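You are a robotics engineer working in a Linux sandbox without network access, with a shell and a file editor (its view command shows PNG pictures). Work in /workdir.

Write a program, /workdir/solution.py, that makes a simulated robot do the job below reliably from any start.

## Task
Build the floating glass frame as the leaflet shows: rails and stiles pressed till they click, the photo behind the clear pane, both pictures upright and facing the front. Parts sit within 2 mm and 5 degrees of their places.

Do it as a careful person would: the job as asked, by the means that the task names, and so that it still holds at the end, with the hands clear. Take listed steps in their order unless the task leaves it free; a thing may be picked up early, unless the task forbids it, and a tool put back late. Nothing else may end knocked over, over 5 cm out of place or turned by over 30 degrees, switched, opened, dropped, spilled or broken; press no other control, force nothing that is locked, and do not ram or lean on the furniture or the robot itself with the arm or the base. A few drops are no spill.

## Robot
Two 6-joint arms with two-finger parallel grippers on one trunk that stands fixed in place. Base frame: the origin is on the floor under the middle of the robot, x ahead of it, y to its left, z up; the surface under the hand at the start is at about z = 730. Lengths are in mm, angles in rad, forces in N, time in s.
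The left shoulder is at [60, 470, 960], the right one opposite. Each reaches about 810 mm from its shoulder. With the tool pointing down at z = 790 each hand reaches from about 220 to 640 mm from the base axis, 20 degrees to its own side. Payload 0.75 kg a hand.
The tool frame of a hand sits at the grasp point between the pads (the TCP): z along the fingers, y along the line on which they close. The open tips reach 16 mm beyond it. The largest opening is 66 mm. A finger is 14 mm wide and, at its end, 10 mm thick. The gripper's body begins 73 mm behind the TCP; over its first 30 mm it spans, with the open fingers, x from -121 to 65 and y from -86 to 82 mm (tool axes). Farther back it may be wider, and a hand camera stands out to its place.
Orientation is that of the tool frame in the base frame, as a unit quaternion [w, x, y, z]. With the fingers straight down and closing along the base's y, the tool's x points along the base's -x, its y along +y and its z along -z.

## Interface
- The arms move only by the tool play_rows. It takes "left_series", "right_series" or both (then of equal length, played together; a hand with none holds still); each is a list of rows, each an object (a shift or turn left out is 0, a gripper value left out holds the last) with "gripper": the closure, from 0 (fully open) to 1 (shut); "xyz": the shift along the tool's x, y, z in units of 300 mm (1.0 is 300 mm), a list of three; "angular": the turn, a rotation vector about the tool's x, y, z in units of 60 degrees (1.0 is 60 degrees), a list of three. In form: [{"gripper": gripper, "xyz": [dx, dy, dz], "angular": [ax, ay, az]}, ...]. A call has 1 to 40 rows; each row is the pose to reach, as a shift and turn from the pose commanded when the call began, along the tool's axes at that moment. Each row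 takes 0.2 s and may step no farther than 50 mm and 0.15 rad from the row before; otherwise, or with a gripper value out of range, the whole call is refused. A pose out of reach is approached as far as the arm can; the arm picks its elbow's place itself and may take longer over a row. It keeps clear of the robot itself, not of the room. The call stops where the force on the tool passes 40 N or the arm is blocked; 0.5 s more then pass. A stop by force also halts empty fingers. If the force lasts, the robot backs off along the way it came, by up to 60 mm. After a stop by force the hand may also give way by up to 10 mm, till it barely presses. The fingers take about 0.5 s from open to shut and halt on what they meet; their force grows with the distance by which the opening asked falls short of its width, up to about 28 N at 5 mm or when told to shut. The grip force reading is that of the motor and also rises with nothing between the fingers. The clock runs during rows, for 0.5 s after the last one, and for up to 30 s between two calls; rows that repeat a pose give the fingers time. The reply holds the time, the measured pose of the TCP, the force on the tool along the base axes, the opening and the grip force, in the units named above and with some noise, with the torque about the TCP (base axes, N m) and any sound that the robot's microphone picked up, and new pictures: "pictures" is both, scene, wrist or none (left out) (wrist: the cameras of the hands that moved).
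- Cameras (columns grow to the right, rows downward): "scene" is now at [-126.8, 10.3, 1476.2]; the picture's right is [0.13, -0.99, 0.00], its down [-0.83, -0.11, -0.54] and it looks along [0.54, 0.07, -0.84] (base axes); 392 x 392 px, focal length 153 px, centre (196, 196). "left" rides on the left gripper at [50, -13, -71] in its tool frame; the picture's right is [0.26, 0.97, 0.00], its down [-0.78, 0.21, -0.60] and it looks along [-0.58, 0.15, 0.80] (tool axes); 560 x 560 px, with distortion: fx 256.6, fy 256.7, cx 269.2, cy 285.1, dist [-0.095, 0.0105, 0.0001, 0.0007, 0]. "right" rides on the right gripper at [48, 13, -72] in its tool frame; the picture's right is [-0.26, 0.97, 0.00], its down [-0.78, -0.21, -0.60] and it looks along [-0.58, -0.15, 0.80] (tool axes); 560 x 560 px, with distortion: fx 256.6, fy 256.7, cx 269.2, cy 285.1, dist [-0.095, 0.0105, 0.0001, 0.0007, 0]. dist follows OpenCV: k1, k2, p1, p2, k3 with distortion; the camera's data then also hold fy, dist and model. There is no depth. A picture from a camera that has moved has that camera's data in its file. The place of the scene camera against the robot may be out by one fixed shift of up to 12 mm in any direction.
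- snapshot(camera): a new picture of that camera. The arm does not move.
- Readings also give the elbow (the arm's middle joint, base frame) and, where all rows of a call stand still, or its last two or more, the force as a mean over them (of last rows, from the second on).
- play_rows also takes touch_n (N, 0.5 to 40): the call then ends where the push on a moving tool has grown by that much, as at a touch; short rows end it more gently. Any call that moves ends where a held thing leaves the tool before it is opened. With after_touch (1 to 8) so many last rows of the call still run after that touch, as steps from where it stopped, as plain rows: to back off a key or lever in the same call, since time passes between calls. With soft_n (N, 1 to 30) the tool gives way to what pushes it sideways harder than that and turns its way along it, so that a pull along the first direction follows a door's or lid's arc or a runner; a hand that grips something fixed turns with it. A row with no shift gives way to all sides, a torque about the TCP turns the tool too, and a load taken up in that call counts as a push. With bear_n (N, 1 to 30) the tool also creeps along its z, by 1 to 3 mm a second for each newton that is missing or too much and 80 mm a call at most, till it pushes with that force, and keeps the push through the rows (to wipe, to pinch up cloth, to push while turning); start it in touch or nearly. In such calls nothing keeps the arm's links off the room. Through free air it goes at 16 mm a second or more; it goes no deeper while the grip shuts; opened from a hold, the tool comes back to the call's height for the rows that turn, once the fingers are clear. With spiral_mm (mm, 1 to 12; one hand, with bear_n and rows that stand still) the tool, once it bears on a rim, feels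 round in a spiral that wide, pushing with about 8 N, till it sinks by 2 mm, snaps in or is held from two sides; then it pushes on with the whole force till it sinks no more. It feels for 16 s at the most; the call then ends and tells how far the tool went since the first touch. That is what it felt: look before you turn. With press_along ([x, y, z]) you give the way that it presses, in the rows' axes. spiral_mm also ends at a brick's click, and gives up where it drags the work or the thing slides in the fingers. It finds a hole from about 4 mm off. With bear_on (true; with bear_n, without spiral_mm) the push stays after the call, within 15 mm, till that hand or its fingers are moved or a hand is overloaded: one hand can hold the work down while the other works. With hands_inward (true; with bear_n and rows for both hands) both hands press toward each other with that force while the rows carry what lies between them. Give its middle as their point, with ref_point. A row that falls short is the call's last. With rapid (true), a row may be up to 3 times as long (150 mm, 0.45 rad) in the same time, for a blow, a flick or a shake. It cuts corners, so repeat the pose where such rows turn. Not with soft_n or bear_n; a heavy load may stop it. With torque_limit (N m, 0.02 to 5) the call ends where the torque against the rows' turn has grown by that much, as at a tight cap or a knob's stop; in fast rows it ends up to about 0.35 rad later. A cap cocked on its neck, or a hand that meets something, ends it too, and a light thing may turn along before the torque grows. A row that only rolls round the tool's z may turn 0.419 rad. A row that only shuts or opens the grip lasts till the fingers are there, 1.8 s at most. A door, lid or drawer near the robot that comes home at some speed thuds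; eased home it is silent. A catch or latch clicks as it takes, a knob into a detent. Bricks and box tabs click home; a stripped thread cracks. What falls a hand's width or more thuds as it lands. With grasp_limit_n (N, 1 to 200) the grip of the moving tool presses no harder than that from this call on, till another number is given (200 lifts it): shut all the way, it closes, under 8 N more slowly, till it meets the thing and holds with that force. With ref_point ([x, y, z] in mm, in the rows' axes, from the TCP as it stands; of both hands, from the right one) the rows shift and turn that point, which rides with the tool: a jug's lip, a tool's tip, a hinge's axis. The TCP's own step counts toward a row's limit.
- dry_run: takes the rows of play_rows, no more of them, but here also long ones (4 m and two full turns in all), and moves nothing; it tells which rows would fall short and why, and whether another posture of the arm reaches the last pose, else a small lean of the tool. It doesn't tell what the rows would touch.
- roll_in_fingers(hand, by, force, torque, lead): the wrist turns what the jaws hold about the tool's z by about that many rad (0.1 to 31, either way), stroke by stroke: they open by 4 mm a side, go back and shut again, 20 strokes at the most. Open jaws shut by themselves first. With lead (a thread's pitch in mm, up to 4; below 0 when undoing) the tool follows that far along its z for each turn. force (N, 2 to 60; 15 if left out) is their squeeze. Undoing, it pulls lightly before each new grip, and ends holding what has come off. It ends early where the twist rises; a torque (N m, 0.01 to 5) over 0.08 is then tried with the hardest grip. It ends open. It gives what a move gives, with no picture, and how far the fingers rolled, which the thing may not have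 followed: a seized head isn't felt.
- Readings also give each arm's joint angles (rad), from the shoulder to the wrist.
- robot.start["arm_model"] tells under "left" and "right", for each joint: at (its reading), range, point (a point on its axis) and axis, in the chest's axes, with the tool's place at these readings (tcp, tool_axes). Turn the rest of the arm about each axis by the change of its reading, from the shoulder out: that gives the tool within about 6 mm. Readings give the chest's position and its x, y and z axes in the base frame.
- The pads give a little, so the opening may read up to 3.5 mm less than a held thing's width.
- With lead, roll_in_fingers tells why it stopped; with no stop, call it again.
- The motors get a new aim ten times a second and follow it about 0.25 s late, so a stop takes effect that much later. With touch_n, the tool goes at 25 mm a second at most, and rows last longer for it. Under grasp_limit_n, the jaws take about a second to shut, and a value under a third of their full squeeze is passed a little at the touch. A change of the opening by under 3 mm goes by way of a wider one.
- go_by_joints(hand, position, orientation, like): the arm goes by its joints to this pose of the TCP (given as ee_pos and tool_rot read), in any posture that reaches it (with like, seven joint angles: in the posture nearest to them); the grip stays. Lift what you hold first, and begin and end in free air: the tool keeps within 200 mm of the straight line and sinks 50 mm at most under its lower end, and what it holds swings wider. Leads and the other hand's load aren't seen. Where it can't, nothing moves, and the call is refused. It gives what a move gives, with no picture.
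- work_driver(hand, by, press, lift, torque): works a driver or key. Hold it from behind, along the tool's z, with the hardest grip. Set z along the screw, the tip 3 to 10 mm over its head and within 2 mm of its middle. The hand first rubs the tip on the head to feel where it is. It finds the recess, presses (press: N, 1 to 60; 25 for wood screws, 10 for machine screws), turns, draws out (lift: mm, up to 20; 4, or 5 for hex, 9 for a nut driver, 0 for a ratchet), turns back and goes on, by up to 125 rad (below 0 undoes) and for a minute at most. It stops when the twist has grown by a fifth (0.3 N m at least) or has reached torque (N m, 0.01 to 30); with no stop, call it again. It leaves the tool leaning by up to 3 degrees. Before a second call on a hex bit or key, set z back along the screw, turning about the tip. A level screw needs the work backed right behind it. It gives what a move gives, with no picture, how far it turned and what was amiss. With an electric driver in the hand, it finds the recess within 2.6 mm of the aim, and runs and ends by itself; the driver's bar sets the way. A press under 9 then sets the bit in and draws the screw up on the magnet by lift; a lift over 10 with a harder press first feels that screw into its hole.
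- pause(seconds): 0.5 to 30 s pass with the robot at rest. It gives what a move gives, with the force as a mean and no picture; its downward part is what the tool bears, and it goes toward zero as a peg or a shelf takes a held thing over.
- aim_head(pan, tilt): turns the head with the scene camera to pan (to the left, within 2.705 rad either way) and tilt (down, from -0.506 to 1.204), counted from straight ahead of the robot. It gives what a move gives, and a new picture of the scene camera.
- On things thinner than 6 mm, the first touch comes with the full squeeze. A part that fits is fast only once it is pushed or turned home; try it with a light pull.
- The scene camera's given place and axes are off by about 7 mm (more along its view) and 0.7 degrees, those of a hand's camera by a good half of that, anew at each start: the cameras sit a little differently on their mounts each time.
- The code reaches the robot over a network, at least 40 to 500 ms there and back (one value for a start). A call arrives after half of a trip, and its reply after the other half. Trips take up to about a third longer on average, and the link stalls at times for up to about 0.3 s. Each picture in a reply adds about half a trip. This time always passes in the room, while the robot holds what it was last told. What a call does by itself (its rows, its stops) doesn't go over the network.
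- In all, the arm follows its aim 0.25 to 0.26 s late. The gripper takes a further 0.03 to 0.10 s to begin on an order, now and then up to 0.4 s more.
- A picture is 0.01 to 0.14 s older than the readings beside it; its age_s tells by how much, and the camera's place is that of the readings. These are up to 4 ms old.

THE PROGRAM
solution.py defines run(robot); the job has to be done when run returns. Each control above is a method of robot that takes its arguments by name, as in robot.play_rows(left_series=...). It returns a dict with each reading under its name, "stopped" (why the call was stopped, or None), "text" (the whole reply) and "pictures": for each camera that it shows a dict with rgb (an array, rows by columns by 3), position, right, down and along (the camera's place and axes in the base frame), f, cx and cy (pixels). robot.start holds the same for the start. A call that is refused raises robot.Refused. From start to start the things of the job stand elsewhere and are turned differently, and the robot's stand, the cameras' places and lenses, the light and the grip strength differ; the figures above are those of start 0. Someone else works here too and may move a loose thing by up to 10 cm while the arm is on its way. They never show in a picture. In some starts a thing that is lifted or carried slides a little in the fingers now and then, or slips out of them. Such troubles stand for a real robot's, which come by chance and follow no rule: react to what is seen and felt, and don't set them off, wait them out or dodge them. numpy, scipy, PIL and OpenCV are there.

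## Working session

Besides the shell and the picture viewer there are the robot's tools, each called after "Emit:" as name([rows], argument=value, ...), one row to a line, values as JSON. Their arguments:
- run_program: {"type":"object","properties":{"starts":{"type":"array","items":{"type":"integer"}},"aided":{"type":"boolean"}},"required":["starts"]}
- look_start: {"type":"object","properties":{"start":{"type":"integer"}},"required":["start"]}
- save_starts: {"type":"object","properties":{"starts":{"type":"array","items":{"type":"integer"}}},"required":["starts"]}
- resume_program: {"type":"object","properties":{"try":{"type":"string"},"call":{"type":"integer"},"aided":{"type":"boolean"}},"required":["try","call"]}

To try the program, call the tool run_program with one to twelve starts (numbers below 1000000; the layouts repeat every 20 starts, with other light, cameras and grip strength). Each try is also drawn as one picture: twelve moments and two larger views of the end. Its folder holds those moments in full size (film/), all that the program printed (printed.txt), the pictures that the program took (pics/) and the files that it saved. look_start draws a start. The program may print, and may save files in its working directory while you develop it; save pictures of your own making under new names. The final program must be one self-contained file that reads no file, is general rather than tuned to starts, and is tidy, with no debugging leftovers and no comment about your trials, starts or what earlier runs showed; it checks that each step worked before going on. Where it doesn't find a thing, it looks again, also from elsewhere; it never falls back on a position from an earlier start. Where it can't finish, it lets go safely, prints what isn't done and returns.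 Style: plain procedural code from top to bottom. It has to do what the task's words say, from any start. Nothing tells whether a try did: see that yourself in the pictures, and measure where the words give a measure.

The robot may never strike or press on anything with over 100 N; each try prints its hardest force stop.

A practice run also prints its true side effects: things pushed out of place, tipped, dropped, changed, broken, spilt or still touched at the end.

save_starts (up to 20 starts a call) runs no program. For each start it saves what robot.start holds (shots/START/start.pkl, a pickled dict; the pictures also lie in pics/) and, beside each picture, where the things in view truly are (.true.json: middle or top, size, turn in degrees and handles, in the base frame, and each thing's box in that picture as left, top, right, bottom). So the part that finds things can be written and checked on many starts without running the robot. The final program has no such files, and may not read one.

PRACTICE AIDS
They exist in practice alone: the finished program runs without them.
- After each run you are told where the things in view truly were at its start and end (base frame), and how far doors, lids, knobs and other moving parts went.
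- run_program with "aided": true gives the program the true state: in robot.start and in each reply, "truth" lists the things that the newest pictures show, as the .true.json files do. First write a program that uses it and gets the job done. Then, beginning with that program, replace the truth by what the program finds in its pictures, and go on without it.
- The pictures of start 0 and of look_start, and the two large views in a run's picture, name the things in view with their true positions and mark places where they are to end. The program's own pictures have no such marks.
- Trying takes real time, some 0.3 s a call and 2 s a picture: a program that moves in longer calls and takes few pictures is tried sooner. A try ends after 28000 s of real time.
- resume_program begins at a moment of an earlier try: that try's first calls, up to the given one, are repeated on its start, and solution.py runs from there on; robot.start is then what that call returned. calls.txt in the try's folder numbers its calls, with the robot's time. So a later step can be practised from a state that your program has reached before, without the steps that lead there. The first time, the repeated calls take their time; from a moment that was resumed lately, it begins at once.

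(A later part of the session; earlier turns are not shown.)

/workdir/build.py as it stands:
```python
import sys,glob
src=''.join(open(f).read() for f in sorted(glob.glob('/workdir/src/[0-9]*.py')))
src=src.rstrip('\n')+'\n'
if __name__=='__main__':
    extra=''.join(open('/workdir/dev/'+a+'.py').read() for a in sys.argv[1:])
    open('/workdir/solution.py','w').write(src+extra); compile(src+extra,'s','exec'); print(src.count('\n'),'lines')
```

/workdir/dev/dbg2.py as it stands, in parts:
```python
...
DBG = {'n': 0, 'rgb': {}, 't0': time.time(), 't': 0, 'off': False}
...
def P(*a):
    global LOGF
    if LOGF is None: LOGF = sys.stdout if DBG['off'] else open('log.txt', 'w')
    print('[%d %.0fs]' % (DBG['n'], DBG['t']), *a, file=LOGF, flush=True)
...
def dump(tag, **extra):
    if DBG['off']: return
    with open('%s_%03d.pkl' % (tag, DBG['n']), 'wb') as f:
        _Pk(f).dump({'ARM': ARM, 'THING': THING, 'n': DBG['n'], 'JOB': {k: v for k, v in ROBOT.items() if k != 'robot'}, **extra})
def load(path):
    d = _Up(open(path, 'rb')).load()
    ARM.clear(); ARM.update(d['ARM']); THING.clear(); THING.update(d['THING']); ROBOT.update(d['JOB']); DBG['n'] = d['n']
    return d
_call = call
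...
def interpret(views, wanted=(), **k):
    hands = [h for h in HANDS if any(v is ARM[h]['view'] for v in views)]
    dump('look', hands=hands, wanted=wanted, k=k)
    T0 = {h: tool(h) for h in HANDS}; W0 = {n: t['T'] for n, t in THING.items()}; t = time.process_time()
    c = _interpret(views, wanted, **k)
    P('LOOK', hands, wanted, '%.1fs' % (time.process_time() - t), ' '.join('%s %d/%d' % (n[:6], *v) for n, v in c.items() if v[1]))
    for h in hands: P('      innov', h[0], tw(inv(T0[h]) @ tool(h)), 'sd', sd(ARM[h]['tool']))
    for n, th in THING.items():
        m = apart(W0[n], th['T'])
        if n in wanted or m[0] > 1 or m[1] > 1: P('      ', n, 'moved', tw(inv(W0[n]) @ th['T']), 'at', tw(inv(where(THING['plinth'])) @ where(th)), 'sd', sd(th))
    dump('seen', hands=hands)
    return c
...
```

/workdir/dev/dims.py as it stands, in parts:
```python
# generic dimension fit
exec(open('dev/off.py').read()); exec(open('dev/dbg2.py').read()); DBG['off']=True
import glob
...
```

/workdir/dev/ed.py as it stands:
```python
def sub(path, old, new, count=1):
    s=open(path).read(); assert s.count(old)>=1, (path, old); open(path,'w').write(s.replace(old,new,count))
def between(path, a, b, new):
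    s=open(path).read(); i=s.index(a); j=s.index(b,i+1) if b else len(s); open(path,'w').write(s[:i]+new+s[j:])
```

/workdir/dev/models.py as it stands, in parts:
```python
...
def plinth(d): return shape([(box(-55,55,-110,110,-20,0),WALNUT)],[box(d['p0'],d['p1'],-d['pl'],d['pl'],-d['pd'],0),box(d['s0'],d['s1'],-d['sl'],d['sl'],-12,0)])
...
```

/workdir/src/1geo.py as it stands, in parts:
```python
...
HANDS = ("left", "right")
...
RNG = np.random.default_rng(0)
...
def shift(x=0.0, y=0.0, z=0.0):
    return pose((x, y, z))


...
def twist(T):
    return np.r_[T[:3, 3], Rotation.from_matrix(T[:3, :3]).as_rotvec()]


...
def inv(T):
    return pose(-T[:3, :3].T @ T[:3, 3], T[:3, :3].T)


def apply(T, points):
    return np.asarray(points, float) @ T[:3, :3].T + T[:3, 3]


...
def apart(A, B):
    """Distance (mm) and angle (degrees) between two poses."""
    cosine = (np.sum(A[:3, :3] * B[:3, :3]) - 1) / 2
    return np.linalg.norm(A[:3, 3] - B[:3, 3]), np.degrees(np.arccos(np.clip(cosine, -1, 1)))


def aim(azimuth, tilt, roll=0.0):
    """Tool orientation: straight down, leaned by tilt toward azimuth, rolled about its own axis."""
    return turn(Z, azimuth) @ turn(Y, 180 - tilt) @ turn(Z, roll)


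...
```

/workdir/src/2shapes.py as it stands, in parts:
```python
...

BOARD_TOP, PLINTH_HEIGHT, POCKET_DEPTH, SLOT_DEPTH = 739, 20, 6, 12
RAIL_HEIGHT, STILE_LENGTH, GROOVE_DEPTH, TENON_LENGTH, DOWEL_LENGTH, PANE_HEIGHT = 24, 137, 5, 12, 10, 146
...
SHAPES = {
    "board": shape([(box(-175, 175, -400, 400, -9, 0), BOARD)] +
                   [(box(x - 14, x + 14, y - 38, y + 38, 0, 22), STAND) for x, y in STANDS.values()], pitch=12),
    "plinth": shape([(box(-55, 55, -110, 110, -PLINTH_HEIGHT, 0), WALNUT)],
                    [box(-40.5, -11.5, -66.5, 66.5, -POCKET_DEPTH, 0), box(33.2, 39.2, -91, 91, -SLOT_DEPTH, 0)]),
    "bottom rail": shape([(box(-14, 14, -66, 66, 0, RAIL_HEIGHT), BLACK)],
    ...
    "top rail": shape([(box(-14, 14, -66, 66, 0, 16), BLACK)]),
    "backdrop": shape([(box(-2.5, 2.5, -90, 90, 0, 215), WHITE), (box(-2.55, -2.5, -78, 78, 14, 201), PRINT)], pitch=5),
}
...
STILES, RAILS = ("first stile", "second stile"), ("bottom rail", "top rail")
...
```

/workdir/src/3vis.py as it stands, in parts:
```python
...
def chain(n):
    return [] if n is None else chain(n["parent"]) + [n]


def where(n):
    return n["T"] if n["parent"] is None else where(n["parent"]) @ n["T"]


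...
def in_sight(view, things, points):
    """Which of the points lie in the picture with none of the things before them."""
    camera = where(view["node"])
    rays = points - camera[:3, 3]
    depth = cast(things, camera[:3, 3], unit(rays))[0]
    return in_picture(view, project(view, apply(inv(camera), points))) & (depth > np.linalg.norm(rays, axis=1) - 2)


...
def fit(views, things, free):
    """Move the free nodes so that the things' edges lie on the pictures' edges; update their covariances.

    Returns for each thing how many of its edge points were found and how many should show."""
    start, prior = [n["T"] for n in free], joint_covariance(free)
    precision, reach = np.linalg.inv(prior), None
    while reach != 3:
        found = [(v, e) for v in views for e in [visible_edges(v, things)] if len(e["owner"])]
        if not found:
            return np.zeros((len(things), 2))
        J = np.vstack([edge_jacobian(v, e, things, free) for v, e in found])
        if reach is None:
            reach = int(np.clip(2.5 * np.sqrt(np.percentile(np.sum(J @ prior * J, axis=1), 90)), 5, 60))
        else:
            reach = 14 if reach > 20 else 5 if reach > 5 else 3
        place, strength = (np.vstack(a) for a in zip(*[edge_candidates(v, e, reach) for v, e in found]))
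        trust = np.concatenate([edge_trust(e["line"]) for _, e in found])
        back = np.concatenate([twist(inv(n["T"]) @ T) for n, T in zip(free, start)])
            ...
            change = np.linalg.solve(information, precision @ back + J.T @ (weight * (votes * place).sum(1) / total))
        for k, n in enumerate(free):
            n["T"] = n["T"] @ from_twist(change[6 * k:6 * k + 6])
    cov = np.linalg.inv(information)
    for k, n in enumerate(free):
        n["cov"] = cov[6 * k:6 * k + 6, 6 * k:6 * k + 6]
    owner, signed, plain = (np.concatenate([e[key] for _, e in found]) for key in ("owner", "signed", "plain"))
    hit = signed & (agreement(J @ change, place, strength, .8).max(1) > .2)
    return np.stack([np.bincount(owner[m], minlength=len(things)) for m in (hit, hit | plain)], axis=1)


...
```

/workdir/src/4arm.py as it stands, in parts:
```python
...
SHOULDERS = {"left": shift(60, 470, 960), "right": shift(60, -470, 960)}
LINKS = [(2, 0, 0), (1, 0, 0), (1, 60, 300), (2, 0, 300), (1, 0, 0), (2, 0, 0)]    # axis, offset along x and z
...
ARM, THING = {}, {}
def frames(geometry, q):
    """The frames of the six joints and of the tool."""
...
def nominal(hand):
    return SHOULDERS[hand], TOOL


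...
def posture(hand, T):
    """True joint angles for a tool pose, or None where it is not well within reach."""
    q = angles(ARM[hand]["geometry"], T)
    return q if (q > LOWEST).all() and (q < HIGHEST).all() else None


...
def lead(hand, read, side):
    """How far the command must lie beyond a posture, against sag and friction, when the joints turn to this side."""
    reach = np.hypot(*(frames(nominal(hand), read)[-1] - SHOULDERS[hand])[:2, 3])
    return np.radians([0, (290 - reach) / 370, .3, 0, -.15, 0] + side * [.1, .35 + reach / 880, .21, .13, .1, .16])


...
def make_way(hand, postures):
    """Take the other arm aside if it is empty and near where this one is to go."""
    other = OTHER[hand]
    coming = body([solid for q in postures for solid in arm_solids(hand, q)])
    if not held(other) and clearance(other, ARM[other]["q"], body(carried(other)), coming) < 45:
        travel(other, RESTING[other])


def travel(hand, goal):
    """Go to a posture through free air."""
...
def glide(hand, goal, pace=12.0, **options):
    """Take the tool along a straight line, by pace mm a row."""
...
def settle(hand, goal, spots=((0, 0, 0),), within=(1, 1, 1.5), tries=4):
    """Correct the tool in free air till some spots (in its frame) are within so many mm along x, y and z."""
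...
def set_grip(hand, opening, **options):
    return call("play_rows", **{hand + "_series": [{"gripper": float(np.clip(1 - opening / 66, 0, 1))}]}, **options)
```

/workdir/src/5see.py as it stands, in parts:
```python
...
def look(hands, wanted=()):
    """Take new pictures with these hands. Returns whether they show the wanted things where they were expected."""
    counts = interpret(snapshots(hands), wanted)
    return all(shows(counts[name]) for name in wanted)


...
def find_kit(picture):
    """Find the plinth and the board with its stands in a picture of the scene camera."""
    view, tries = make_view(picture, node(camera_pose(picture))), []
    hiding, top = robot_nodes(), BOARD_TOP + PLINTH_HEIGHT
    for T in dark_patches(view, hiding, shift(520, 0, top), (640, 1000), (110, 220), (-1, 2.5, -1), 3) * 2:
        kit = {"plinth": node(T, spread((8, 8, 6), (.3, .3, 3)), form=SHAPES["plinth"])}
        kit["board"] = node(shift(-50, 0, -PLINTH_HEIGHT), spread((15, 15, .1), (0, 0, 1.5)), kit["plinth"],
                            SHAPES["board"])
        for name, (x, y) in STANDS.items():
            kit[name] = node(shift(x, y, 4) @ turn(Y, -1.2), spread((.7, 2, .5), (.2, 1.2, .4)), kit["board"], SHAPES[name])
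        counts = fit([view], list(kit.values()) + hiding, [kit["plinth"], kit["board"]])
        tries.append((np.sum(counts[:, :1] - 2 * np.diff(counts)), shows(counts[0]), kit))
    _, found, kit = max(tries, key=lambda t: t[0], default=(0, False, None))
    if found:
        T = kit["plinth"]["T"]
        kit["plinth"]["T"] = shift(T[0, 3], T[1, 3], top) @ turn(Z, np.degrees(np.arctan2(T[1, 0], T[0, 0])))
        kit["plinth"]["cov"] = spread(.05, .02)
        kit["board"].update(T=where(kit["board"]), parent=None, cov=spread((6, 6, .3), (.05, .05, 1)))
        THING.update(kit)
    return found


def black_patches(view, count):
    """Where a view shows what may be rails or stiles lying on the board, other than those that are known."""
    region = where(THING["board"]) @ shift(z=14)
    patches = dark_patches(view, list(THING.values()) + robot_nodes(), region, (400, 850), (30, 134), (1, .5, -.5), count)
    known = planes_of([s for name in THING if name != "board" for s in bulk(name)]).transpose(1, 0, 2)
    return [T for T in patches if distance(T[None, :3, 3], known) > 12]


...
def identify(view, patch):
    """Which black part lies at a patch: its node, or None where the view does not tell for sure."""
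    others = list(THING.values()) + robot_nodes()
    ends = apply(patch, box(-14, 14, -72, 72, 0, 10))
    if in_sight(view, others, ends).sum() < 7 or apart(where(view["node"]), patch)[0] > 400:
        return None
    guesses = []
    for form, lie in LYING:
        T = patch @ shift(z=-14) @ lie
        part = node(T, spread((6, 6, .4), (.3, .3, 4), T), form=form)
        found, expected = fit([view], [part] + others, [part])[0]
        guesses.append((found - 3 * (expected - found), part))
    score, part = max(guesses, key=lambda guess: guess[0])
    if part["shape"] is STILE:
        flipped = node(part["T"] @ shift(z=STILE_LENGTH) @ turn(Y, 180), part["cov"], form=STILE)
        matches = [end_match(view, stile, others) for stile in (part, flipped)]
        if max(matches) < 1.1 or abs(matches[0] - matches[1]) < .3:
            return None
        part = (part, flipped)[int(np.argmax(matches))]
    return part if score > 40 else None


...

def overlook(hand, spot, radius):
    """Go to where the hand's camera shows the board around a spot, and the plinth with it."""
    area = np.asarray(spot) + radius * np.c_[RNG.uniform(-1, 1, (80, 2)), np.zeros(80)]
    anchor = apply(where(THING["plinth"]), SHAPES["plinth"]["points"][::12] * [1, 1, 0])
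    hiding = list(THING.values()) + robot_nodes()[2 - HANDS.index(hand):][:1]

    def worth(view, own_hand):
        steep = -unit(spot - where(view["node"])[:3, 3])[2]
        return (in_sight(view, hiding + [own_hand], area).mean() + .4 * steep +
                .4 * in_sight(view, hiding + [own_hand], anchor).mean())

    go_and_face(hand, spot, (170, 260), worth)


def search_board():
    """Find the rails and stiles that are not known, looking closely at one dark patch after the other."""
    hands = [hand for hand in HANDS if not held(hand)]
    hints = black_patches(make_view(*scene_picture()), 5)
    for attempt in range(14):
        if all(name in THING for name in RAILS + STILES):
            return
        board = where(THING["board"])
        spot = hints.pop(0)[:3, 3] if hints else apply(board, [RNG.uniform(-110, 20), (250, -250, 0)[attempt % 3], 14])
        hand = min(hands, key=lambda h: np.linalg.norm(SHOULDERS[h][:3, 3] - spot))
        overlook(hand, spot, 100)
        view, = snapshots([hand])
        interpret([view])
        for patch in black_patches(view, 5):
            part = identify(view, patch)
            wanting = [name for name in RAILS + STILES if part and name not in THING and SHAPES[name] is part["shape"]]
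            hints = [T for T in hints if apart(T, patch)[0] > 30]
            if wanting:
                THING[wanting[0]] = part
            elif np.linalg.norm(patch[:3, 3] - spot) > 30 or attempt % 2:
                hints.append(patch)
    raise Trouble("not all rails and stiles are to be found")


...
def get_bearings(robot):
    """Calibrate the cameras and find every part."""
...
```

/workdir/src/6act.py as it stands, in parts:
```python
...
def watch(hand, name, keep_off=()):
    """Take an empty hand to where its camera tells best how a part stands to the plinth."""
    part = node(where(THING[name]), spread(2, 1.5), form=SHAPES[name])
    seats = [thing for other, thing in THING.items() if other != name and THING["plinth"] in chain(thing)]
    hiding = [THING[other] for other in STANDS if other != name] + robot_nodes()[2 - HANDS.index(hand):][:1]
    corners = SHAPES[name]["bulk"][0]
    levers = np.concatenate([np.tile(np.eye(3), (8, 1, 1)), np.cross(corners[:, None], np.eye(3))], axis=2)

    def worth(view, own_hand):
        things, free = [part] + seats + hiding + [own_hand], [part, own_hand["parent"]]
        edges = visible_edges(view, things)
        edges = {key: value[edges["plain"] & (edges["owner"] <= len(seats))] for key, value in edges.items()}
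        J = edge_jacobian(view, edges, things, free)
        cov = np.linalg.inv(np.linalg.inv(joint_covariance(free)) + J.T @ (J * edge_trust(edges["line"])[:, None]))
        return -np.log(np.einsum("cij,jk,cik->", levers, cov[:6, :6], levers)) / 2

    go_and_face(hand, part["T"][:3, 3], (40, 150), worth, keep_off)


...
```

```bash
cd /workdir && python - <<'EOF'
exec(open('dev/ed.py').read())
sub('src/2shapes.py','-78, 78, 14, 201','-73, 73, 22, 201')
sub('src/2shapes.py','= 739, 20, 6, 12','= 739, 20, 6, 8')
sub('src/6act.py','''other != name and THING["plinth"] in chain(thing)]''','''other != name and chain(thing)[0] is THING["plinth"]]''')
sub('src/3vis.py','for m in (hit, hit | plain)]','for m in (hit, hit | plain, signed)]')
sub('src/3vis.py','np.zeros((len(things), 2))','np.zeros((len(things), 3))')
sub('src/3vis.py','Returns for each thing how many of its edge points were found and how many should show.','Returns for each thing how many of its edge points were found, how many should show, and how many might.')
sub('src/5see.py','np.sum(counts[:, :1] - 2 * np.diff(counts))','np.sum(counts @ [3, -2, 0])')
sub('src/5see.py','''        found, expected = fit([view], [part] + others, [part])[0]
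        guesses.append((found - 3 * (expected - found), part))
    score, part = max(guesses, key=lambda guess: guess[0])
''','''        guesses.append((fit([view], [part] + others, [part])[0] @ [4, -2, -1], part))
    (second, _), (score, part) = sorted(guesses, key=lambda guess: guess[0])[-2:]
''')
sub('src/5see.py','return part if score > 40 else None','return part if score > max(30, second + 20) else None')
sub('src/5see.py','''def overlook(hand, spot, radius):
    """Go to where the hand's camera shows the board around a spot, and the plinth with it."""
    area = np.asarray(spot) + radius * np.c_[RNG.uniform(-1, 1, (80, 2)), np.zeros(80)]
''','''def overlook(hand, patch):
    """Go to where the hand's camera shows a patch of the board whole, with what lies around it and the plinth."""
    spot = patch[:3, 3]
    whole = apply(patch, RNG.uniform(-1, 1, (80, 3)) * [28, 95, 14])
    area = spot + RNG.uniform(-1, 1, (80, 3)) * [100, 130, 0]
''')
sub('src/5see.py','''        return (in_sight(view, hiding + [own_hand], area).mean() + .4 * steep +
                .4 * in_sight(view, hiding + [own_hand], anchor).mean())
''','''        shares = [in_sight(view, hiding + [own_hand], points).mean() for points in (whole, area, anchor)]
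        return np.dot(shares, [2.5, 1, .4]) + .4 * steep
''')
sub('src/5see.py','''        spot = hints.pop(0)[:3, 3] if hints else apply(board, [RNG.uniform(-110, 20), (250, -250, 0)[attempt % 3], 14])
        hand = min(hands, key=lambda h: np.linalg.norm(SHOULDERS[h][:3, 3] - spot))
        overlook(hand, spot, 100)
''','''        hint = hints.pop(0) if hints else board @ shift(RNG.uniform(-110, 20), (250, -250, 0)[attempt % 3], 14)
        hand = min(hands, key=lambda h: apart(SHOULDERS[h], hint)[0])
        overlook(hand, hint)
''')
sub('src/5see.py','np.linalg.norm(patch[:3, 3] - spot) > 30 or','apart(patch, hint)[0] > 30 or')
sub('dev/dbg2.py',"(n[:6], *v)","(n[:6], *v[:2])")
EOF
cat > dev/c7.py <<'EOF'
# patches and identification offline
exec(open('dev/off.py').read()); exec(open('dev/dbg2.py').read()); DBG['off']=True
import glob
_fit=fit
def fit(*a):
    c=_fit(*a); print(c[0],int(c[0]@[4,-2,-1]),end=' | '); return c
for f in sorted(glob.glob('runs/%s*/seen_*.pkl'%sys.argv[1]))[:int(sys.argv[2])]:
    d=load(f); v=ARM[d['hands'][0]]['view']
    for n in STILES+RAILS: THING.pop(n,None)
    for p in black_patches(v,5):
        print(f[-7:-4],d['hands'][0][0],(inv(where(THING['plinth']))@p)[:2,3].round(),end=' '); r=identify(v,p)
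        print([k for k in SHAPES if r and SHAPES[k] is r['shape']][:1])
EOF
python dev/c7.py 009_start3 5; python dev/c7.py 009_start8 3
```

```text
003 l [ -62. -207.] []
003 l [-138.  257.] []
003 l [ -94. -163.] []
003 l [ -30. -146.] []
004 r [-134. -307.] [114 114 214] 14 | [ 99 108 108] 72 | [120 164 207] -55 | ['top rail']
004 r [-118. -231.] [ 76 149 200] -194 | [71 98 98] -10 | [ 64  64 108] 20 | []
004 r [-106. -179.] [ 86 140 206] -142 | [66 83 83] 15 | [134 137 201] 61 | ['first stile']
004 r [-114. -271.] [ 49 125 200] -254 | [23 98 98] -202 | [ 27  93 106] -184 | []
006 l [-107. -176.] []
006 l [-115. -240.] []
006 l [-137.  256.] [207 212 214] 190 | [ 99 108 108] 72 | [146 160 225] 39 | ['bottom rail']
006 l [-132. -296.] []
006 l [  7. 123.] []
008 r [-136. -308.] [ 60  82 180] -104 | [ 99 108 108] 72 | [ 86 146 208] -156 | ['top rail']
008 r [-119. -232.] [ 98 130 214] -82 | [ 81 108 108] 0 | [172 176 203] 133 | ['first stile']
008 r [-111. -180.] [ 86 117 201] -91 | [82 98 98] 34 | [ 85  98 105] 39 | []
008 r [-111. -272.] [ 40 126 206] -298 | [19 94 94] -206 | [ 35 110 190] -270 | []
010 r [-131. -304.] [ 73  74 174] -30 | [100 108 108] 76 | [130 181 211] -53 | ['top rail']
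010 r [-119. -232.] [ 80 123 214] -140 | [30 68 68] -84 | [179 190 206] 130 | ['first stile']
010 r [-111. -180.] [ 54  69 164] -86 | [36 65 65] -51 | [110 134 205] -33 | []
010 r [-111. -272.] [ 53 133 214] -268 | [ 27 108 108] -216 | [ 47 131 225] -299 | []
003 l [-158.  262.] [146 148 148] 140 | [45 47 47] 39 | [ 85  89 102] 60 | ['bottom rail']
003 l [ -2. 122.] [107 194 221] -181 | [42 74 74] -54 | [ 65 135 227] -237 | []
003 l [-246.  286.] []
003 l [-122.  274.] [ 26 107 191] -301 | [ 4 49 49] -131 | [ 17  89 110] -220 | []
005 r [-113. -318.] [ 67 105 191] -133 | [92 98 98] 74 | [ 40  91 122] -144 | ['top rail']
005 r [ -78. -182.] []
005 r [-106. -234.] []
005 r [  42. -237.] []
007 l [-129. -229.] []
007 l [-113. -309.] []
007 l [-133. -197.] []
007 l [-114. -173.] []
007 l [-133. -269.] []
```

```bash
cd /workdir && cat runs/009_start8/states.txt; tail -4 runs/009_start8/calls.txt; python build.py dbg2 t7
```

```text
17 -1.0/0.0 found
28 -1.0/0.0 held
26 89.3 s play_rows
27 91.7 s play_rows
28 91.9 s snapshot
29 98.7 s play_rows
1281 lines
```

Emit:
run_program(starts=[8,3])

```text
start 8: the program ran to its end; ended at 97 s after 39 calls; force stops 0; side effects: ff bottom is still touched; picture: runs/010_start8/film.png
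truly, at the start (base frame, mm): sunset photo pane middle [443.0, 390.0, 816.0], turned -90.0 degrees; clear cover pane middle [518.0, 450.0, 816.0], turned -90.0 degrees; backdrop picture middle [538.0, -105.0, 850.0], turned -90.0 degrees; mortised bottom rail middle [317.0, 408.0, 751.0], turned 146.0 degrees; grooved stile middle [368.0, -32.0, 753.0], turned -88.0 degrees; grooved stile middle [360.0, -86.0, 753.0], turned -93.0 degrees; nailed top rail middle [365.0, -170.0, 747.0], turned -2.0 degrees; floating frame parts board middle [425.0, 150.0, 745.0], turned -90.0 degrees; weighted plinth middle [475.0, 150.0, 749.0], turned -90.0 degrees; round foot middle [520.0, -345.0, 739.0], turned -90.0 degrees
truly, at the end (base frame, mm): sunset photo pane middle [443.0, 390.0, 816.0], turned -90.0 degrees; clear cover pane middle [518.0, 450.0, 816.0], turned -90.0 degrees; backdrop picture middle [537.0, -105.0, 850.0], turned -90.0 degrees; mortised bottom rail middle [457.0, 141.0, 769.0], turned 89.0 degrees; grooved stile middle [368.0, -33.0, 753.0], turned -88.0 degrees; grooved stile middle [360.0, -87.0, 753.0], turned -93.0 degrees; nailed top rail middle [365.0, -170.0, 747.0], turned -2.0 degrees; weighted plinth middle [485.0, 144.0, 749.0], turned -91.0 degrees; floating frame parts board middle [425.0, 150.0, 745.0], turned -90.0 degrees; floating glass frame leaflet middle [764.0, 240.0, 863.0], turned -100.0 degrees; round foot middle [520.0, -345.0, 739.0], turned -90.0 degrees; finial collar middle [520.0, -425.0, 735.0], turned -90.0 degrees; tapered stem middle [610.0, -345.0, 741.0], turned -90.0 degrees; candle cup middle [610.0, -425.0, 747.0], turned -90.0 degrees

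start 3: the program ran to its end; ended at 96 s after 26 calls; force stops 0; side effects: none; picture: runs/010_start3/film.png
truly, at the start (base frame, mm): sunset photo pane middle [443.0, 290.0, 816.0], turned -90.0 degrees; clear cover pane middle [518.0, 350.0, 816.0], turned -90.0 degrees; backdrop picture middle [538.0, -205.0, 850.0], turned -90.0 degrees; mortised bottom rail middle [335.0, 301.0, 751.0], turned 73.0 degrees; grooved stile middle [368.0, -132.0, 753.0], turned -88.0 degrees; grooved stile middle [360.0, -186.0, 753.0], turned -93.0 degrees; nailed top rail middle [346.0, -259.0, 747.0], turned -177.0 degrees; floating frame parts board middle [425.0, 50.0, 745.0], turned -90.0 degrees; weighted plinth middle [475.0, 50.0, 749.0], turned -90.0 degrees; round foot middle [520.0, -445.0, 739.0], turned -90.0 degrees; floating glass frame leaflet middle [750.0, 6.0, 863.0], turned -80.0 degrees
truly, at the end (base frame, mm): sunset photo pane middle [443.0, 290.0, 816.0], turned -90.0 degrees; clear cover pane middle [518.0, 350.0, 816.0], turned -90.0 degrees; backdrop picture middle [538.0, -205.0, 850.0], turned -90.0 degrees; mortised bottom rail middle [335.0, 301.0, 751.0], turned 73.0 degrees; grooved stile middle [368.0, -132.0, 753.0], turned -88.0 degrees; grooved stile middle [360.0, -186.0, 753.0], turned -93.0 degrees; nailed top rail middle [346.0, -259.0, 747.0], turned -177.0 degrees; weighted plinth middle [475.0, 50.0, 749.0], turned -90.0 degrees; floating glass frame leaflet middle [750.0, 6.0, 863.0], turned -80.0 degrees; floating frame parts board middle [425.0, 50.0, 745.0], turned -90.0 degrees; round foot middle [520.0, -445.0, 739.0], turned -90.0 degrees; tapered stem middle [610.0, -445.0, 741.0], turned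 -90.0 degrees; finial collar middle [520.0, -525.0, 735.0], turned -90.0 degrees
Traceback (most recent call last):
  File "solution.py", line 1370, in run
    try: f(robot)
         ~^^^^^^^
  File "solution.py", line 1378, in run
    get_bearings(robot)
    ~~~~~~~~~~~~^^^^^^^
  File "solution.py", line 1043, in get_bearings
    search_board()
    ~~~~~~~~~~~~^^
  File "solution.py", line 1022, in search_board
    raise Trouble("not all rails and stiles are to be found")
<run_path>.Trouble: not all rails and stiles are to be found
```

```bash
cd /workdir && cat > lg <<'EOF'
#!/bin/bash
# lg RUN from to [pattern-to-drop]
awk -v a=$2 -v b=$3 '/^\[[0-9]+ /{n=substr($1,2)+0} n>=a&&n<=b' runs/$1*/log.txt | sed 's/  */ /g; s/\[ /[/g; s/ \]/]/g' | grep -v -E "${4:-XXXX}" | cut -c1-${W:-230}
EOF
chmod +x lg; W=420 ./lg 010_start8 22 40 '^(left_|right_|chest|head|t:)'; ./lg 010_start3 0 14 'miss|innov'
```

```text
[23 64s] LOOK ['left', 'right'] ['bottom rail'] 0.3s plinth 344/347 board 39/41 photo 82/86 backdr 140/140 bottom 308/308 top ra 75/75 first 99/99 second 109/109
[23 64s] innov l [0.76 0.2 -0.92 -0.18 0.08 0.09] sd [0.3 0.13 0.15 0.11 0.06 0.07]
[23 64s] innov r [0.1 -0.04 -0.46 0.01 0.04 -0.03] sd [0.27 0.4 0.46 0.09 0.07 0.05]
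[23 64s] bottom rail moved [-0.07 0.01 -0.06 0.1 0.12 -0.04] at [-27.58 -1.81 12.66 -0.17 0.36 0.25] sd [0.17 0.04 0.11 0.12 0.41 0.05]
[24 66s] l 4 at [446.66 150.15 789.93] F [-3.7, 2.4, 0.4] op 26.8 
[24 66s] miss [1.25 0.56 0.36] [0.03 -0.29 0.05] dq [0.06 -0.05 0.02 0.23 -0.17 -0.1] side [1 1 1 1 -1 1]
[26 66s] LOOK ['left', 'right'] ['bottom rail'] 0.4s plinth 307/314 board 25/25 photo 68/74 backdr 140/140 bottom 294/298 top ra 75/75 first 99/99 second 110/110
[26 66s] innov l [-0.11 -0.18 0.06 -0.02 0.02 -0.06] sd [0.27 0.12 0.15 0.1 0.06 0.07]
[26 66s] innov r [0.07 0.04 -0.01 0.01 0.02 0.02] sd [0.24 0.35 0.4 0.07 0.06 0.05]
[26 66s] bottom rail moved [-0.08 0.02 -0.03 0.04 0.09 -0.01] at [-25.88 -0.52 5.59 -0.02 -0.15 0.15] sd [0.15 0.04 0.1 0.12 0.37 0.05]
[27 69s] l 3 at [446.23 149.59 789.61] F [0.1, 0.6, 0.5] op 26.8 
[27 69s] miss [0.78 -0.02 1.01] [-0.09 -0. -0.13] dq [0.08 -0.03 -0.17 -0.07 0.14 0.24] side [1 1 1 1 -1 1]
[29 69s] LOOK ['left', 'right'] ['bottom rail'] 0.4s plinth 306/327 board 24/25 photo 62/66 backdr 140/140 bottom 300/301 top ra 75/75 first 105/105 second 109/109
[29 69s] innov l [0.19 0.28 -0.18 -0. 0.03 0.03] sd [0.26 0.11 0.14 0.09 0.06 0.07]
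[29 69s] innov r [0.08 0. -0.14 0.02 -0.01 -0.01] sd [0.23 0.32 0.36 0.07 0.05 0.05]
[29 69s] bottom rail moved [0.12 0.06 0.19 0.1 -0.1 -0.04] at [-26.33 -1.37 5.59 -0.17 -0.14 -0.1] sd [0.15 0.04 0.1 0.12 0.37 0.05]
[29 69s] REL [-0.33 -1.37 11.59 -0.17 -0.14 -0.1]
[29 69s] CHECKPOINT lined
[30 88s] l 6 {'bear_n': 15, 'press_along': [-0.0078066774941725516, -0.027312266817969943, 0.9995964665142457], 'spiral_mm': 3} at [446.66 148.22 779.47] F [-5.4, 6.8, 9.8] op 26.8 ['the left tool went since the first touch: [-0.8, 0.3, -4.2]'] 
[30 88s] t: 88.4
left joints allow a turn about the tool's z of: [5.236, -0.873]
the left tool went since the first touch: [-0.8, 0.3, -4.2]
[32 88s] LOOK ['left', 'right'] ['bottom rail'] 0.5s plinth 218/241 board 24/25 photo 46/46 backdr 140/140 bottom 252/253 top ra 75/75 first 103/103 second 109/109
[32 88s] innov l [-0.53 -0.32 -0.02 -0.03 -0.01 -0.25] sd [0.27 0.11 0.13 0.09 0.06 0.07]
[32 88s] innov r [0.26 0.13 -0.33 0. 0.01 -0.07] sd [0.22 0.31 0.34 0.07 0.05 0.05]
[32 88s] bottom rail moved [-0.45 -0.82 0.95 -3.02 1.01 -0.55] at [-25.72 -3.07 -3.7 -3.09 0.38 0.11] sd [0.24 0.04 0.12 0.13 0.58 0.05]
[32 88s] REL [0.28 -3.07 2.3 -3.09 0.38 0.11]
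[33 92s] l 6 {'bear_n': 25, 'press_along': [-0.005907984657442453, -0.01901139610239351, 0.9998018116284474]} at [448.36 145.6 775.47] F [-11.4, 11.4, 24.1] op 26.8 
[33 92s] t: 91.6
left joints allow a turn about the tool's z of: [5.236, -0.873]
[35 92s] LOOK ['left', 'right'] ['bottom rail'] 0.6s plinth 201/202 board 24/25 photo 38/38 backdr 141/141 bottom 247/248 top ra 75/75 first 96/97 second 113/113
[35 92s] innov l [-0.5 1.27 -0.31 -0.27 -0.14 -0.01] sd [0.26 0.11 0.11 0.09 0.06 0.07]
[35 92s] innov r [0.19 0.17 -0.06 0.03 0.04 -0.15] sd [0.22 0.3 0.33 0.07 0.05 0.05]
[35 92s] bottom rail moved [0.08 1.3 3.73 0.38 -0.23 -0.04] at [-25.3 -4.42 -3.68 -3.04 0.01 0.18] sd [0.23 0.04 0.11 0.12 0.56 0.05]
[35 92s] REL [0.7 -4.42 2.32 -3.04 0.01 0.18]
[36 94s] l 1 at [449.29 141.23 775.27] F [-3.8, 4.1, 19.1] op 44.6 
[37 96s] l 7 at [445.25 144.14 780.22] F [4.1, -1.6, -2.0] op 45.5 
[37 96s] miss [-3.99 2.09 -30.04] [1.27 0.98 -0.29] dq [-0.24 3.21 0.33 0.39 -1.99 -0.12] side [1 -1 -1 1 1 1]
[39 96s] LOOK ['left', 'right'] ['bottom rail'] 0.6s plinth 18/241 board 24/24 photo 44/44 clear 24/24 backdr 140/141 bottom 117/186 top ra 75/75 first 107/107 second 111/111
[39 96s] innov l [-0.32 0.39 -0.2 -0.31 -0.24 -0.07] sd [0.34 0.15 0.23 0.1 0.08 0.1]
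[39 96s] innov r [0.3 -0.11 0.08 0.11 0.05 -0.42] sd [0.22 0.3 0.32 0.07 0.05 0.05]
[39 96s] clear pane moved [0.94 1.67 1.91 -0.38 -1.22 0.04] at [41.66 301.87 -13.65 -0.37 -2.4 0.47] sd [0.74 1.97 0.87 0.55 0.95 0.62]
[39 96s] bottom rail moved [0.14 -0.44 1.51 -1.85 -1.03 0.55] at [-25.16 -4.78 -2.15 -4.89 -1.01 0.75] sd [0.31 0.36 0.25 0.19 0.68 0.13]
[39 96s] first stile moved [0.03 0.68 1.15 -0.02 -0.02 -0.09] at [-41.55 -178.16 -7.01 2.32 -90.21 1.11] sd [0.24 0.3 0.2 0.23 0.25 0.28]
[39 96s] REL [0.84 -4.78 3.85 -4.89 -1.01 0.75]
[39 96s] CHECKPOINT rail in
[39 96s] END real 186 s, cpu 29 s
[2 10s] l 17 at [382. 257.1 973.7] F [4.2, -4.2, 0.8] op 65.8 
[3 10s] LOOK ['left'] () 0.8s plinth 299/339 board 46/52 photo 381/465 clear 272/300 backdr 25/37
[3 10s] board moved [4.21 -1.55 0.05 -0.01 -0. -0.71] at [-49.8 -0.45 -19.95 -0.01 -0. 0.06] sd [0.5 0.74 0.29 0.05 0.05 0.15]
[4 17s] l 7 at [417.56 369.21 967.16] F [1.8, -2.0, -1.2] op 65.8 
[5 17s] LOOK ['left'] () 0.4s plinth 262/307 board 35/35 photo 224/323 clear 66/78 bottom 162/169
[6 24s] r 9 at [361.4 -179.9 1011.7] F [-1.6, 0.3, -1.6] op 66.0 
[7 24s] LOOK ['right'] () 0.7s plinth 300/302 board 29/29 backdr 184/200
[8 32s] l 10 at [465.97 210.64 1016.54] F [-1.8, 1.1, 0.1] op 65.8 
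[9 32s] LOOK ['left'] () 0.4s plinth 263/350 board 16/37 photo 264/343 clear 92/104 backdr 5/15 bottom 169/174 top ra 23/68 first 49/86
[10 32s] LOOK ['right'] () 0.3s plinth 297/297 board 28/28 backdr 179/195 top ra 68/68 first 124/124
[11 43s] l 10 at [567.85 408.15 973.95] F [2.3, -0.3, 2.1] op 65.8 
[12 43s] LOOK ['left'] () 2.2s plinth 194/304 board 52/77 photo 109/366 clear 149/343 backdr 19/46 top ra 52/52 first 93/146
[12 43s] board moved [-0.33 1.06 -0.1 -0.11 -0.03 0.06] at [-50.52 0.6 -19.91 -0.14 -0.02 0.11] sd [0.59 0.94 0.97 0.19 0.23 0.17]
[13 43s] LOOK ['right'] () 0.3s plinth 249/249 board 28/28 backdr 178/194 top ra 68/68 first 105/105
[14 55s] l 12 at [471.2 192.17 926.42] F [0.6, 0.4, 1.2] op 65.8 
```

```bash
cd /workdir && cat > dev/t8.py <<'EOF'
def jac(hand,q):
    J=frames(nominal(hand),q); p=J[-1][:3,3]
    return np.array([np.r_[np.cross(T[:3,a],p-T[:3,3])/1000,T[:3,a]] for T,(a,_,_) in zip(J,LINKS)]).T
@guarded
def run(robot):
    try: get_bearings_short(robot)
    except Trouble: pass
    Pl=where(THING['plinth']); log=[]; rng=np.random.default_rng(2)
    K0=np.array([43,265,227,78,37,10.4])
    for h,T in (('left',Pl@shift(5,0,16)@aim(-90,30)),('right',Pl@shift(5,0,16)@aim(30,35))):
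        set_grip(h,0); qs=[posture(h,shift(z=z)@T) for z in (40,0)]; make_way(h,qs); travel(h,qs[0])
        look([h]); glide(h,shift(z=6)@T,5); settle(h,shift(z=4)@T)
        # no contact: find the command's centre by probing
        C=ARM[h]['command'].copy(); q0=ARM[h]['read'].copy(); base=q0+lead(h,q0,np.zeros(6))
        def go(c,rows=3,tag=''):
            nonlocal C
            T0=frames(nominal(h),C)[-1]; st=[twist(inv(T0)@frames(nominal(h),x)[-1]) for x in list(np.linspace(C,c,rows+1)[1:])+[c]*3]; C=c
            r=_call('play_rows',**{h+'_series':[{"xyz": (d[:3] / 300).tolist(), "angular": (d[3:] / (np.pi / 3)).tolist()} for d in st]})
            q=ARM[h]['read']; tau=jac(h,q).T@np.r_[r[h+'_contact_force'],r[h+'_torque']]; log.append((h,c.copy(),q.copy(),tau,r[h+'_contact_force'],r[h+'_torque']))
            P(tag,h[0],'lag',np.degrees(c-q),'tau',tau,'F',r[h+'_contact_force'],'M',r[h+'_torque'],'d',frames(nominal(h),q)[-1][:3,3]-frames(nominal(h),q0)[-1][:3,3],r['stopped'] or '')
        down=np.linalg.solve(jac(h,q0),[0,0,-.005,0,0,0]); base=base+down
        for f in (0,3,6,10,15,20): go(base+jac(h,q0).T@[0,0,-f,0,0,0]/K0,tag='f%d'%f)
        c=C.copy()
        for j in range(6):
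            for s in (1,-1): go(c+s*np.radians([1.5,1,1,1,1.5,3])*np.eye(6)[j],tag='j%d'%j)
        go(base-4*down); ARM[h]['command']=C; glide(h,shift(z=50)@T); look([h],['plinth'])
    pickle.dump(log,open('stiff.pkl','wb'))
def get_bearings_short(robot):
    global search_board
    search_board=lambda:None
    get_bearings(robot)
    for h in HANDS:
        overlook(h,where(THING['plinth'])); look([h])
EOF
python build.py dbg2 t8
```

```text
1281 lines
```

Emit:
run_program(starts=[0,10])

```text
start 0: the program ran to its end; ended at 139 s after 57 calls; force stops 0; side effects: none; picture: runs/011_start0/film.png
truly, at the start (base frame, mm): sunset photo pane middle [443.0, 290.0, 816.0], turned -90.0 degrees; clear cover pane middle [518.0, 350.0, 816.0], turned -90.0 degrees; backdrop picture middle [538.0, -205.0, 850.0], turned -90.0 degrees; mortised bottom rail middle [395.0, 299.0, 751.0], turned -98.0 degrees; grooved stile middle [368.0, -132.0, 753.0], turned -88.0 degrees; grooved stile middle [360.0, -186.0, 753.0], turned -93.0 degrees; nailed top rail middle [412.0, -285.0, 747.0], turned -137.0 degrees; floating frame parts board middle [425.0, 50.0, 745.0], turned -90.0 degrees; weighted plinth middle [475.0, 50.0, 749.0], turned -90.0 degrees; round foot middle [520.0, -445.0, 739.0], turned -90.0 degrees
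truly, at the end (base frame, mm): sunset photo pane middle [442.0, 290.0, 816.0], turned -90.0 degrees; clear cover pane middle [517.0, 350.0, 816.0], turned -90.0 degrees; backdrop picture middle [536.0, -205.0, 850.0], turned -90.0 degrees; mortised bottom rail middle [395.0, 299.0, 751.0], turned -98.0 degrees; grooved stile middle [367.0, -132.0, 753.0], turned -88.0 degrees; grooved stile middle [359.0, -187.0, 753.0], turned -93.0 degrees; nailed top rail middle [412.0, -285.0, 747.0], turned -137.0 degrees; weighted plinth middle [475.0, 50.0, 749.0], turned -90.0 degrees; floating frame parts board middle [425.0, 50.0, 745.0], turned -90.0 degrees; floating glass frame leaflet middle [756.0, 41.0, 863.0], turned -86.0 degrees

start 10: the program ran to its end; ended at 128 s after 56 calls; force stops 0; side effects: none; picture: runs/011_start10/film.png
truly, at the start (base frame, mm): sunset photo pane middle [443.0, 240.0, 816.0], turned -90.0 degrees; clear cover pane middle [518.0, 300.0, 816.0], turned -90.0 degrees; backdrop picture middle [538.0, -255.0, 850.0], turned -90.0 degrees; mortised bottom rail middle [346.0, 254.0, 751.0], turned -5.0 degrees; grooved stile middle [368.0, -182.0, 753.0], turned -88.0 degrees; grooved stile middle [360.0, -236.0, 753.0], turned -93.0 degrees; nailed top rail middle [365.0, -320.0, 747.0], turned -2.0 degrees; floating frame parts board middle [425.0, 0.0, 745.0], turned -90.0 degrees; weighted plinth middle [475.0, 0.0, 749.0], turned -90.0 degrees; floating glass frame leaflet middle [748.0, -29.0, 863.0], turned -100.0 degrees
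truly, at the end (base frame, mm): sunset photo pane middle [442.0, 240.0, 816.0], turned -90.0 degrees; clear cover pane middle [517.0, 300.0, 816.0], turned -90.0 degrees; backdrop picture middle [536.0, -255.0, 850.0], turned -90.0 degrees; mortised bottom rail middle [346.0, 254.0, 751.0], turned -5.0 degrees; grooved stile middle [367.0, -182.0, 753.0], turned -88.0 degrees; grooved stile middle [359.0, -237.0, 753.0], turned -93.0 degrees; nailed top rail middle [365.0, -320.0, 747.0], turned -2.0 degrees; weighted plinth middle [475.0, 0.0, 749.0], turned -90.0 degrees; floating frame parts board middle [425.0, 0.0, 745.0], turned -90.0 degrees; floating glass frame leaflet middle [748.0, -29.0, 863.0], turned -100.0 degrees
```

```bash
cd /workdir && ./lg 011_start0 0 99 | grep -E ' (f|j)[0-9]+ l' | cut -d' ' -f3- ; cat > dev/c8.py <<'EOF'
import pickle,numpy as np
np.set_printoptions(precision=2,suppress=True,linewidth=200)
for s in (0,10):
  L=pickle.load(open('runs/011_start%d/stiff.pkl'%s,'rb'))
  for h in ('left','right'):
    lag=np.array([l[1]-l[2] for l in L if l[0]==h]); tau=np.array([l[3] for l in L if l[0]==h])
    out=[]
    for j in range(6):
        A=np.c_[lag[:,j],np.ones(len(lag))]; c=np.linalg.lstsq(A,-tau[:,j],rcond=None)[0]; out.append((c[0],c[1],np.std(A@c+tau[:,j])))
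    print(s,h,*np.array(out).T)
EOF
python dev/c8.py
```

```text
f0 l lag [-0.01 -0.29 0.24 -0.29 -0.54 0.39] tau [0.37 -0.13 -0.24 0.03 -0.11 -0.] F [1.1, -0.1, 0.1] M [0.04, 0.09, -0.05] d [0. 0.1 -0.4] 
f3 l lag [0.05 0.14 0.02 0.16 0.18 -0.16] tau [0.08 -3.05 -2.03 -0.34 -0.34 0.03] F [1.5, -1.1, 4.8] M [0.08, 0.09, -0.09] d [-0.7 0.2 -1.9] 
f6 l lag [0.01 0.49 0.26 0.49 0.29 -0.25] tau [0.68 -4.75 -3.09 -0.46 -0.6 0.02] F [2.5, -0.7, 7.5] M [0.06, 0.09, -0.08] d [-0.7 0.2 -2.] 
f10 l lag [-0.04 0.97 0.63 0.73 0.33 -0.11] tau [0.08 -6.1 -4.2 -0.86 -1.04 0.02] F [2.4, -2.4, 8.9] M [-0.17, -0.17, 0.08] d [-0.7 0.5 -2.1] 
f15 l lag [-0.03 1.66 0.86 1.12 0.8 -0.12] tau [0.27 -9.94 -7.08 -1.32 -1.79 0.05] F [5.1, -4.6, 14.4] M [-0.1, -0.18, 0.05] d [-0.7 0.5 -2.2] 
f20 l lag [-0.12 2.24 1.42 1.33 0.48 -0.1] tau [0.28 -11.54 -7.31 -1.46 -1.45 0.05] F [3.0, -2.5, 17.9] M [-0.21, -0.22, 0.07] d [-1.3 1.2 -2.3] 
j0 l lag [1.18 2.25 1.34 1.66 0.15 -0.2] tau [-3.33 -11.49 -7.53 -2.2 -0.88 0.04] F [0.6, -8.4, 17.8] M [-0.09, 0.03, -0.07] d [-1.5 2.5 -2.4] 
j0 l lag [-1.57 2.33 1.35 0.89 0.33 -0.05] tau [3.8 -12.9 -7.89 -0.9 -1.75 0.01] F [6.7, 2.4, 20.8] M [0.0, 0.02, -0.02] d [-2. 1.9 -2.3] 
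j1 l lag [-0.18 3.34 1.22 1.33 0.39 -0.33] tau [1.08 -14.65 -9.02 -1.64 -1.49 0.04] F [4.6, -1.8, 23.6] M [0.01, 0.08, -0.1] d [-1.8 2.2 -2.4] 
j1 l lag [-0.21 1.34 1.26 1.39 0.22 -0.27] tau [0.41 -9.6 -6.72 -1.33 -1.66 -0.02] F [4.7, -4.0, 14.1] M [-0.13, -0.15, 0.11] d [-2. 2.3 -2.2] 
j2 l lag [-0.16 2.67 1.6 1.39 0.63 -0.15] tau [0.73 -14.74 -11.25 -2.08 -3.07 0.06] F [10.4, -8.7, 20.6] M [-0.16, -0.13, 0.0] d [-3.2 3.3 -2.3] 
j2 l lag [-0.22 2.42 0.18 1.13 -0.13 -0.25] tau [0.06 -8.78 -3.15 -0.83 0.64 -0.07] F [-5.1, 5.0, 17.1] M [-0.05, -0.05, 0.11] d [-3.2 3.2 -2.3] 
j3 l lag [-0.09 2.41 1.33 1.5 -0.2 0.02] tau [0.3 -12.24 -7.95 -1.68 -1.43 -0.04] F [4.5, -3.7, 19.2] M [-0.09, 0.15, -0.04] d [-3.3 3.1 -2.3] 
j3 l lag [-0.35 2.49 0.82 1. 0.24 -0.21] tau [2. -13.59 -8.22 -1.33 -1.4 0.] F [4.9, 0.0, 22.2] M [0.09, 0.08, -0.05] d [-3. 3.3 -2.4] 
j4 l lag [-0.3 2.4 1.19 1.18 0.84 0.02] tau [0.94 -12.08 -8.36 -1.6 -2.02 -0.01] F [6.2, -4.2, 18.0] M [-0.15, -0.14, 0.1] d [-4.4 4.1 -2.6] 
j4 l lag [-0.02 2.57 0.96 0.63 -1.24 0.49] tau [0.16 -12.9 -5.05 -1.18 0.91 -0.04] F [-5.3, 6.0, 25.0] M [0.1, 0.28, -0.12] d [-3.6 3. -2.4] 
j5 l lag [-0.03 2.66 0.73 0.91 0.42 0.54] tau [1.08 -12.07 -7.26 -1.26 -1.18 0.03] F [3.4, -0.7, 19.7] M [0.02, 0.02, -0.05] d [-4. 3. -2.3] 
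j5 l lag [-0.1 2.67 0.69 1.11 0.49 -0.64] tau [-0.08 -9.24 -5.44 -1.08 -0.84 0.07] F [0.9, -1.2, 15.0] M [-0.07, -0.2, 0.04] d [-3.6 3.2 -2.2] 
0 left [147.83 189.01 297.44  64.53  86.07   2.49] [-0.15  3.74  1.53  0.07  0.74 -0.01] [0.44 1.57 1.27 0.26 0.6  0.04]
0 right [157.63 218.3  329.47  55.63 125.5    7.59] [ 0.38  4.6  -1.9   0.04  0.36  0.04] [0.38 2.15 1.18 0.21 0.91 0.05]
10 left [136.66 192.61 273.73  59.39 100.26   5.34] [-0.34  3.44  2.64  0.06  0.01 -0.01] [0.46 1.82 1.47 0.25 0.76 0.04]
10 right [166.45 200.51 338.66  27.44 121.85   2.7 ] [-0.09  3.56 -1.25  0.2   0.16 -0.01] [0.37 1.39 1.13 0.32 0.53 0.04]
```

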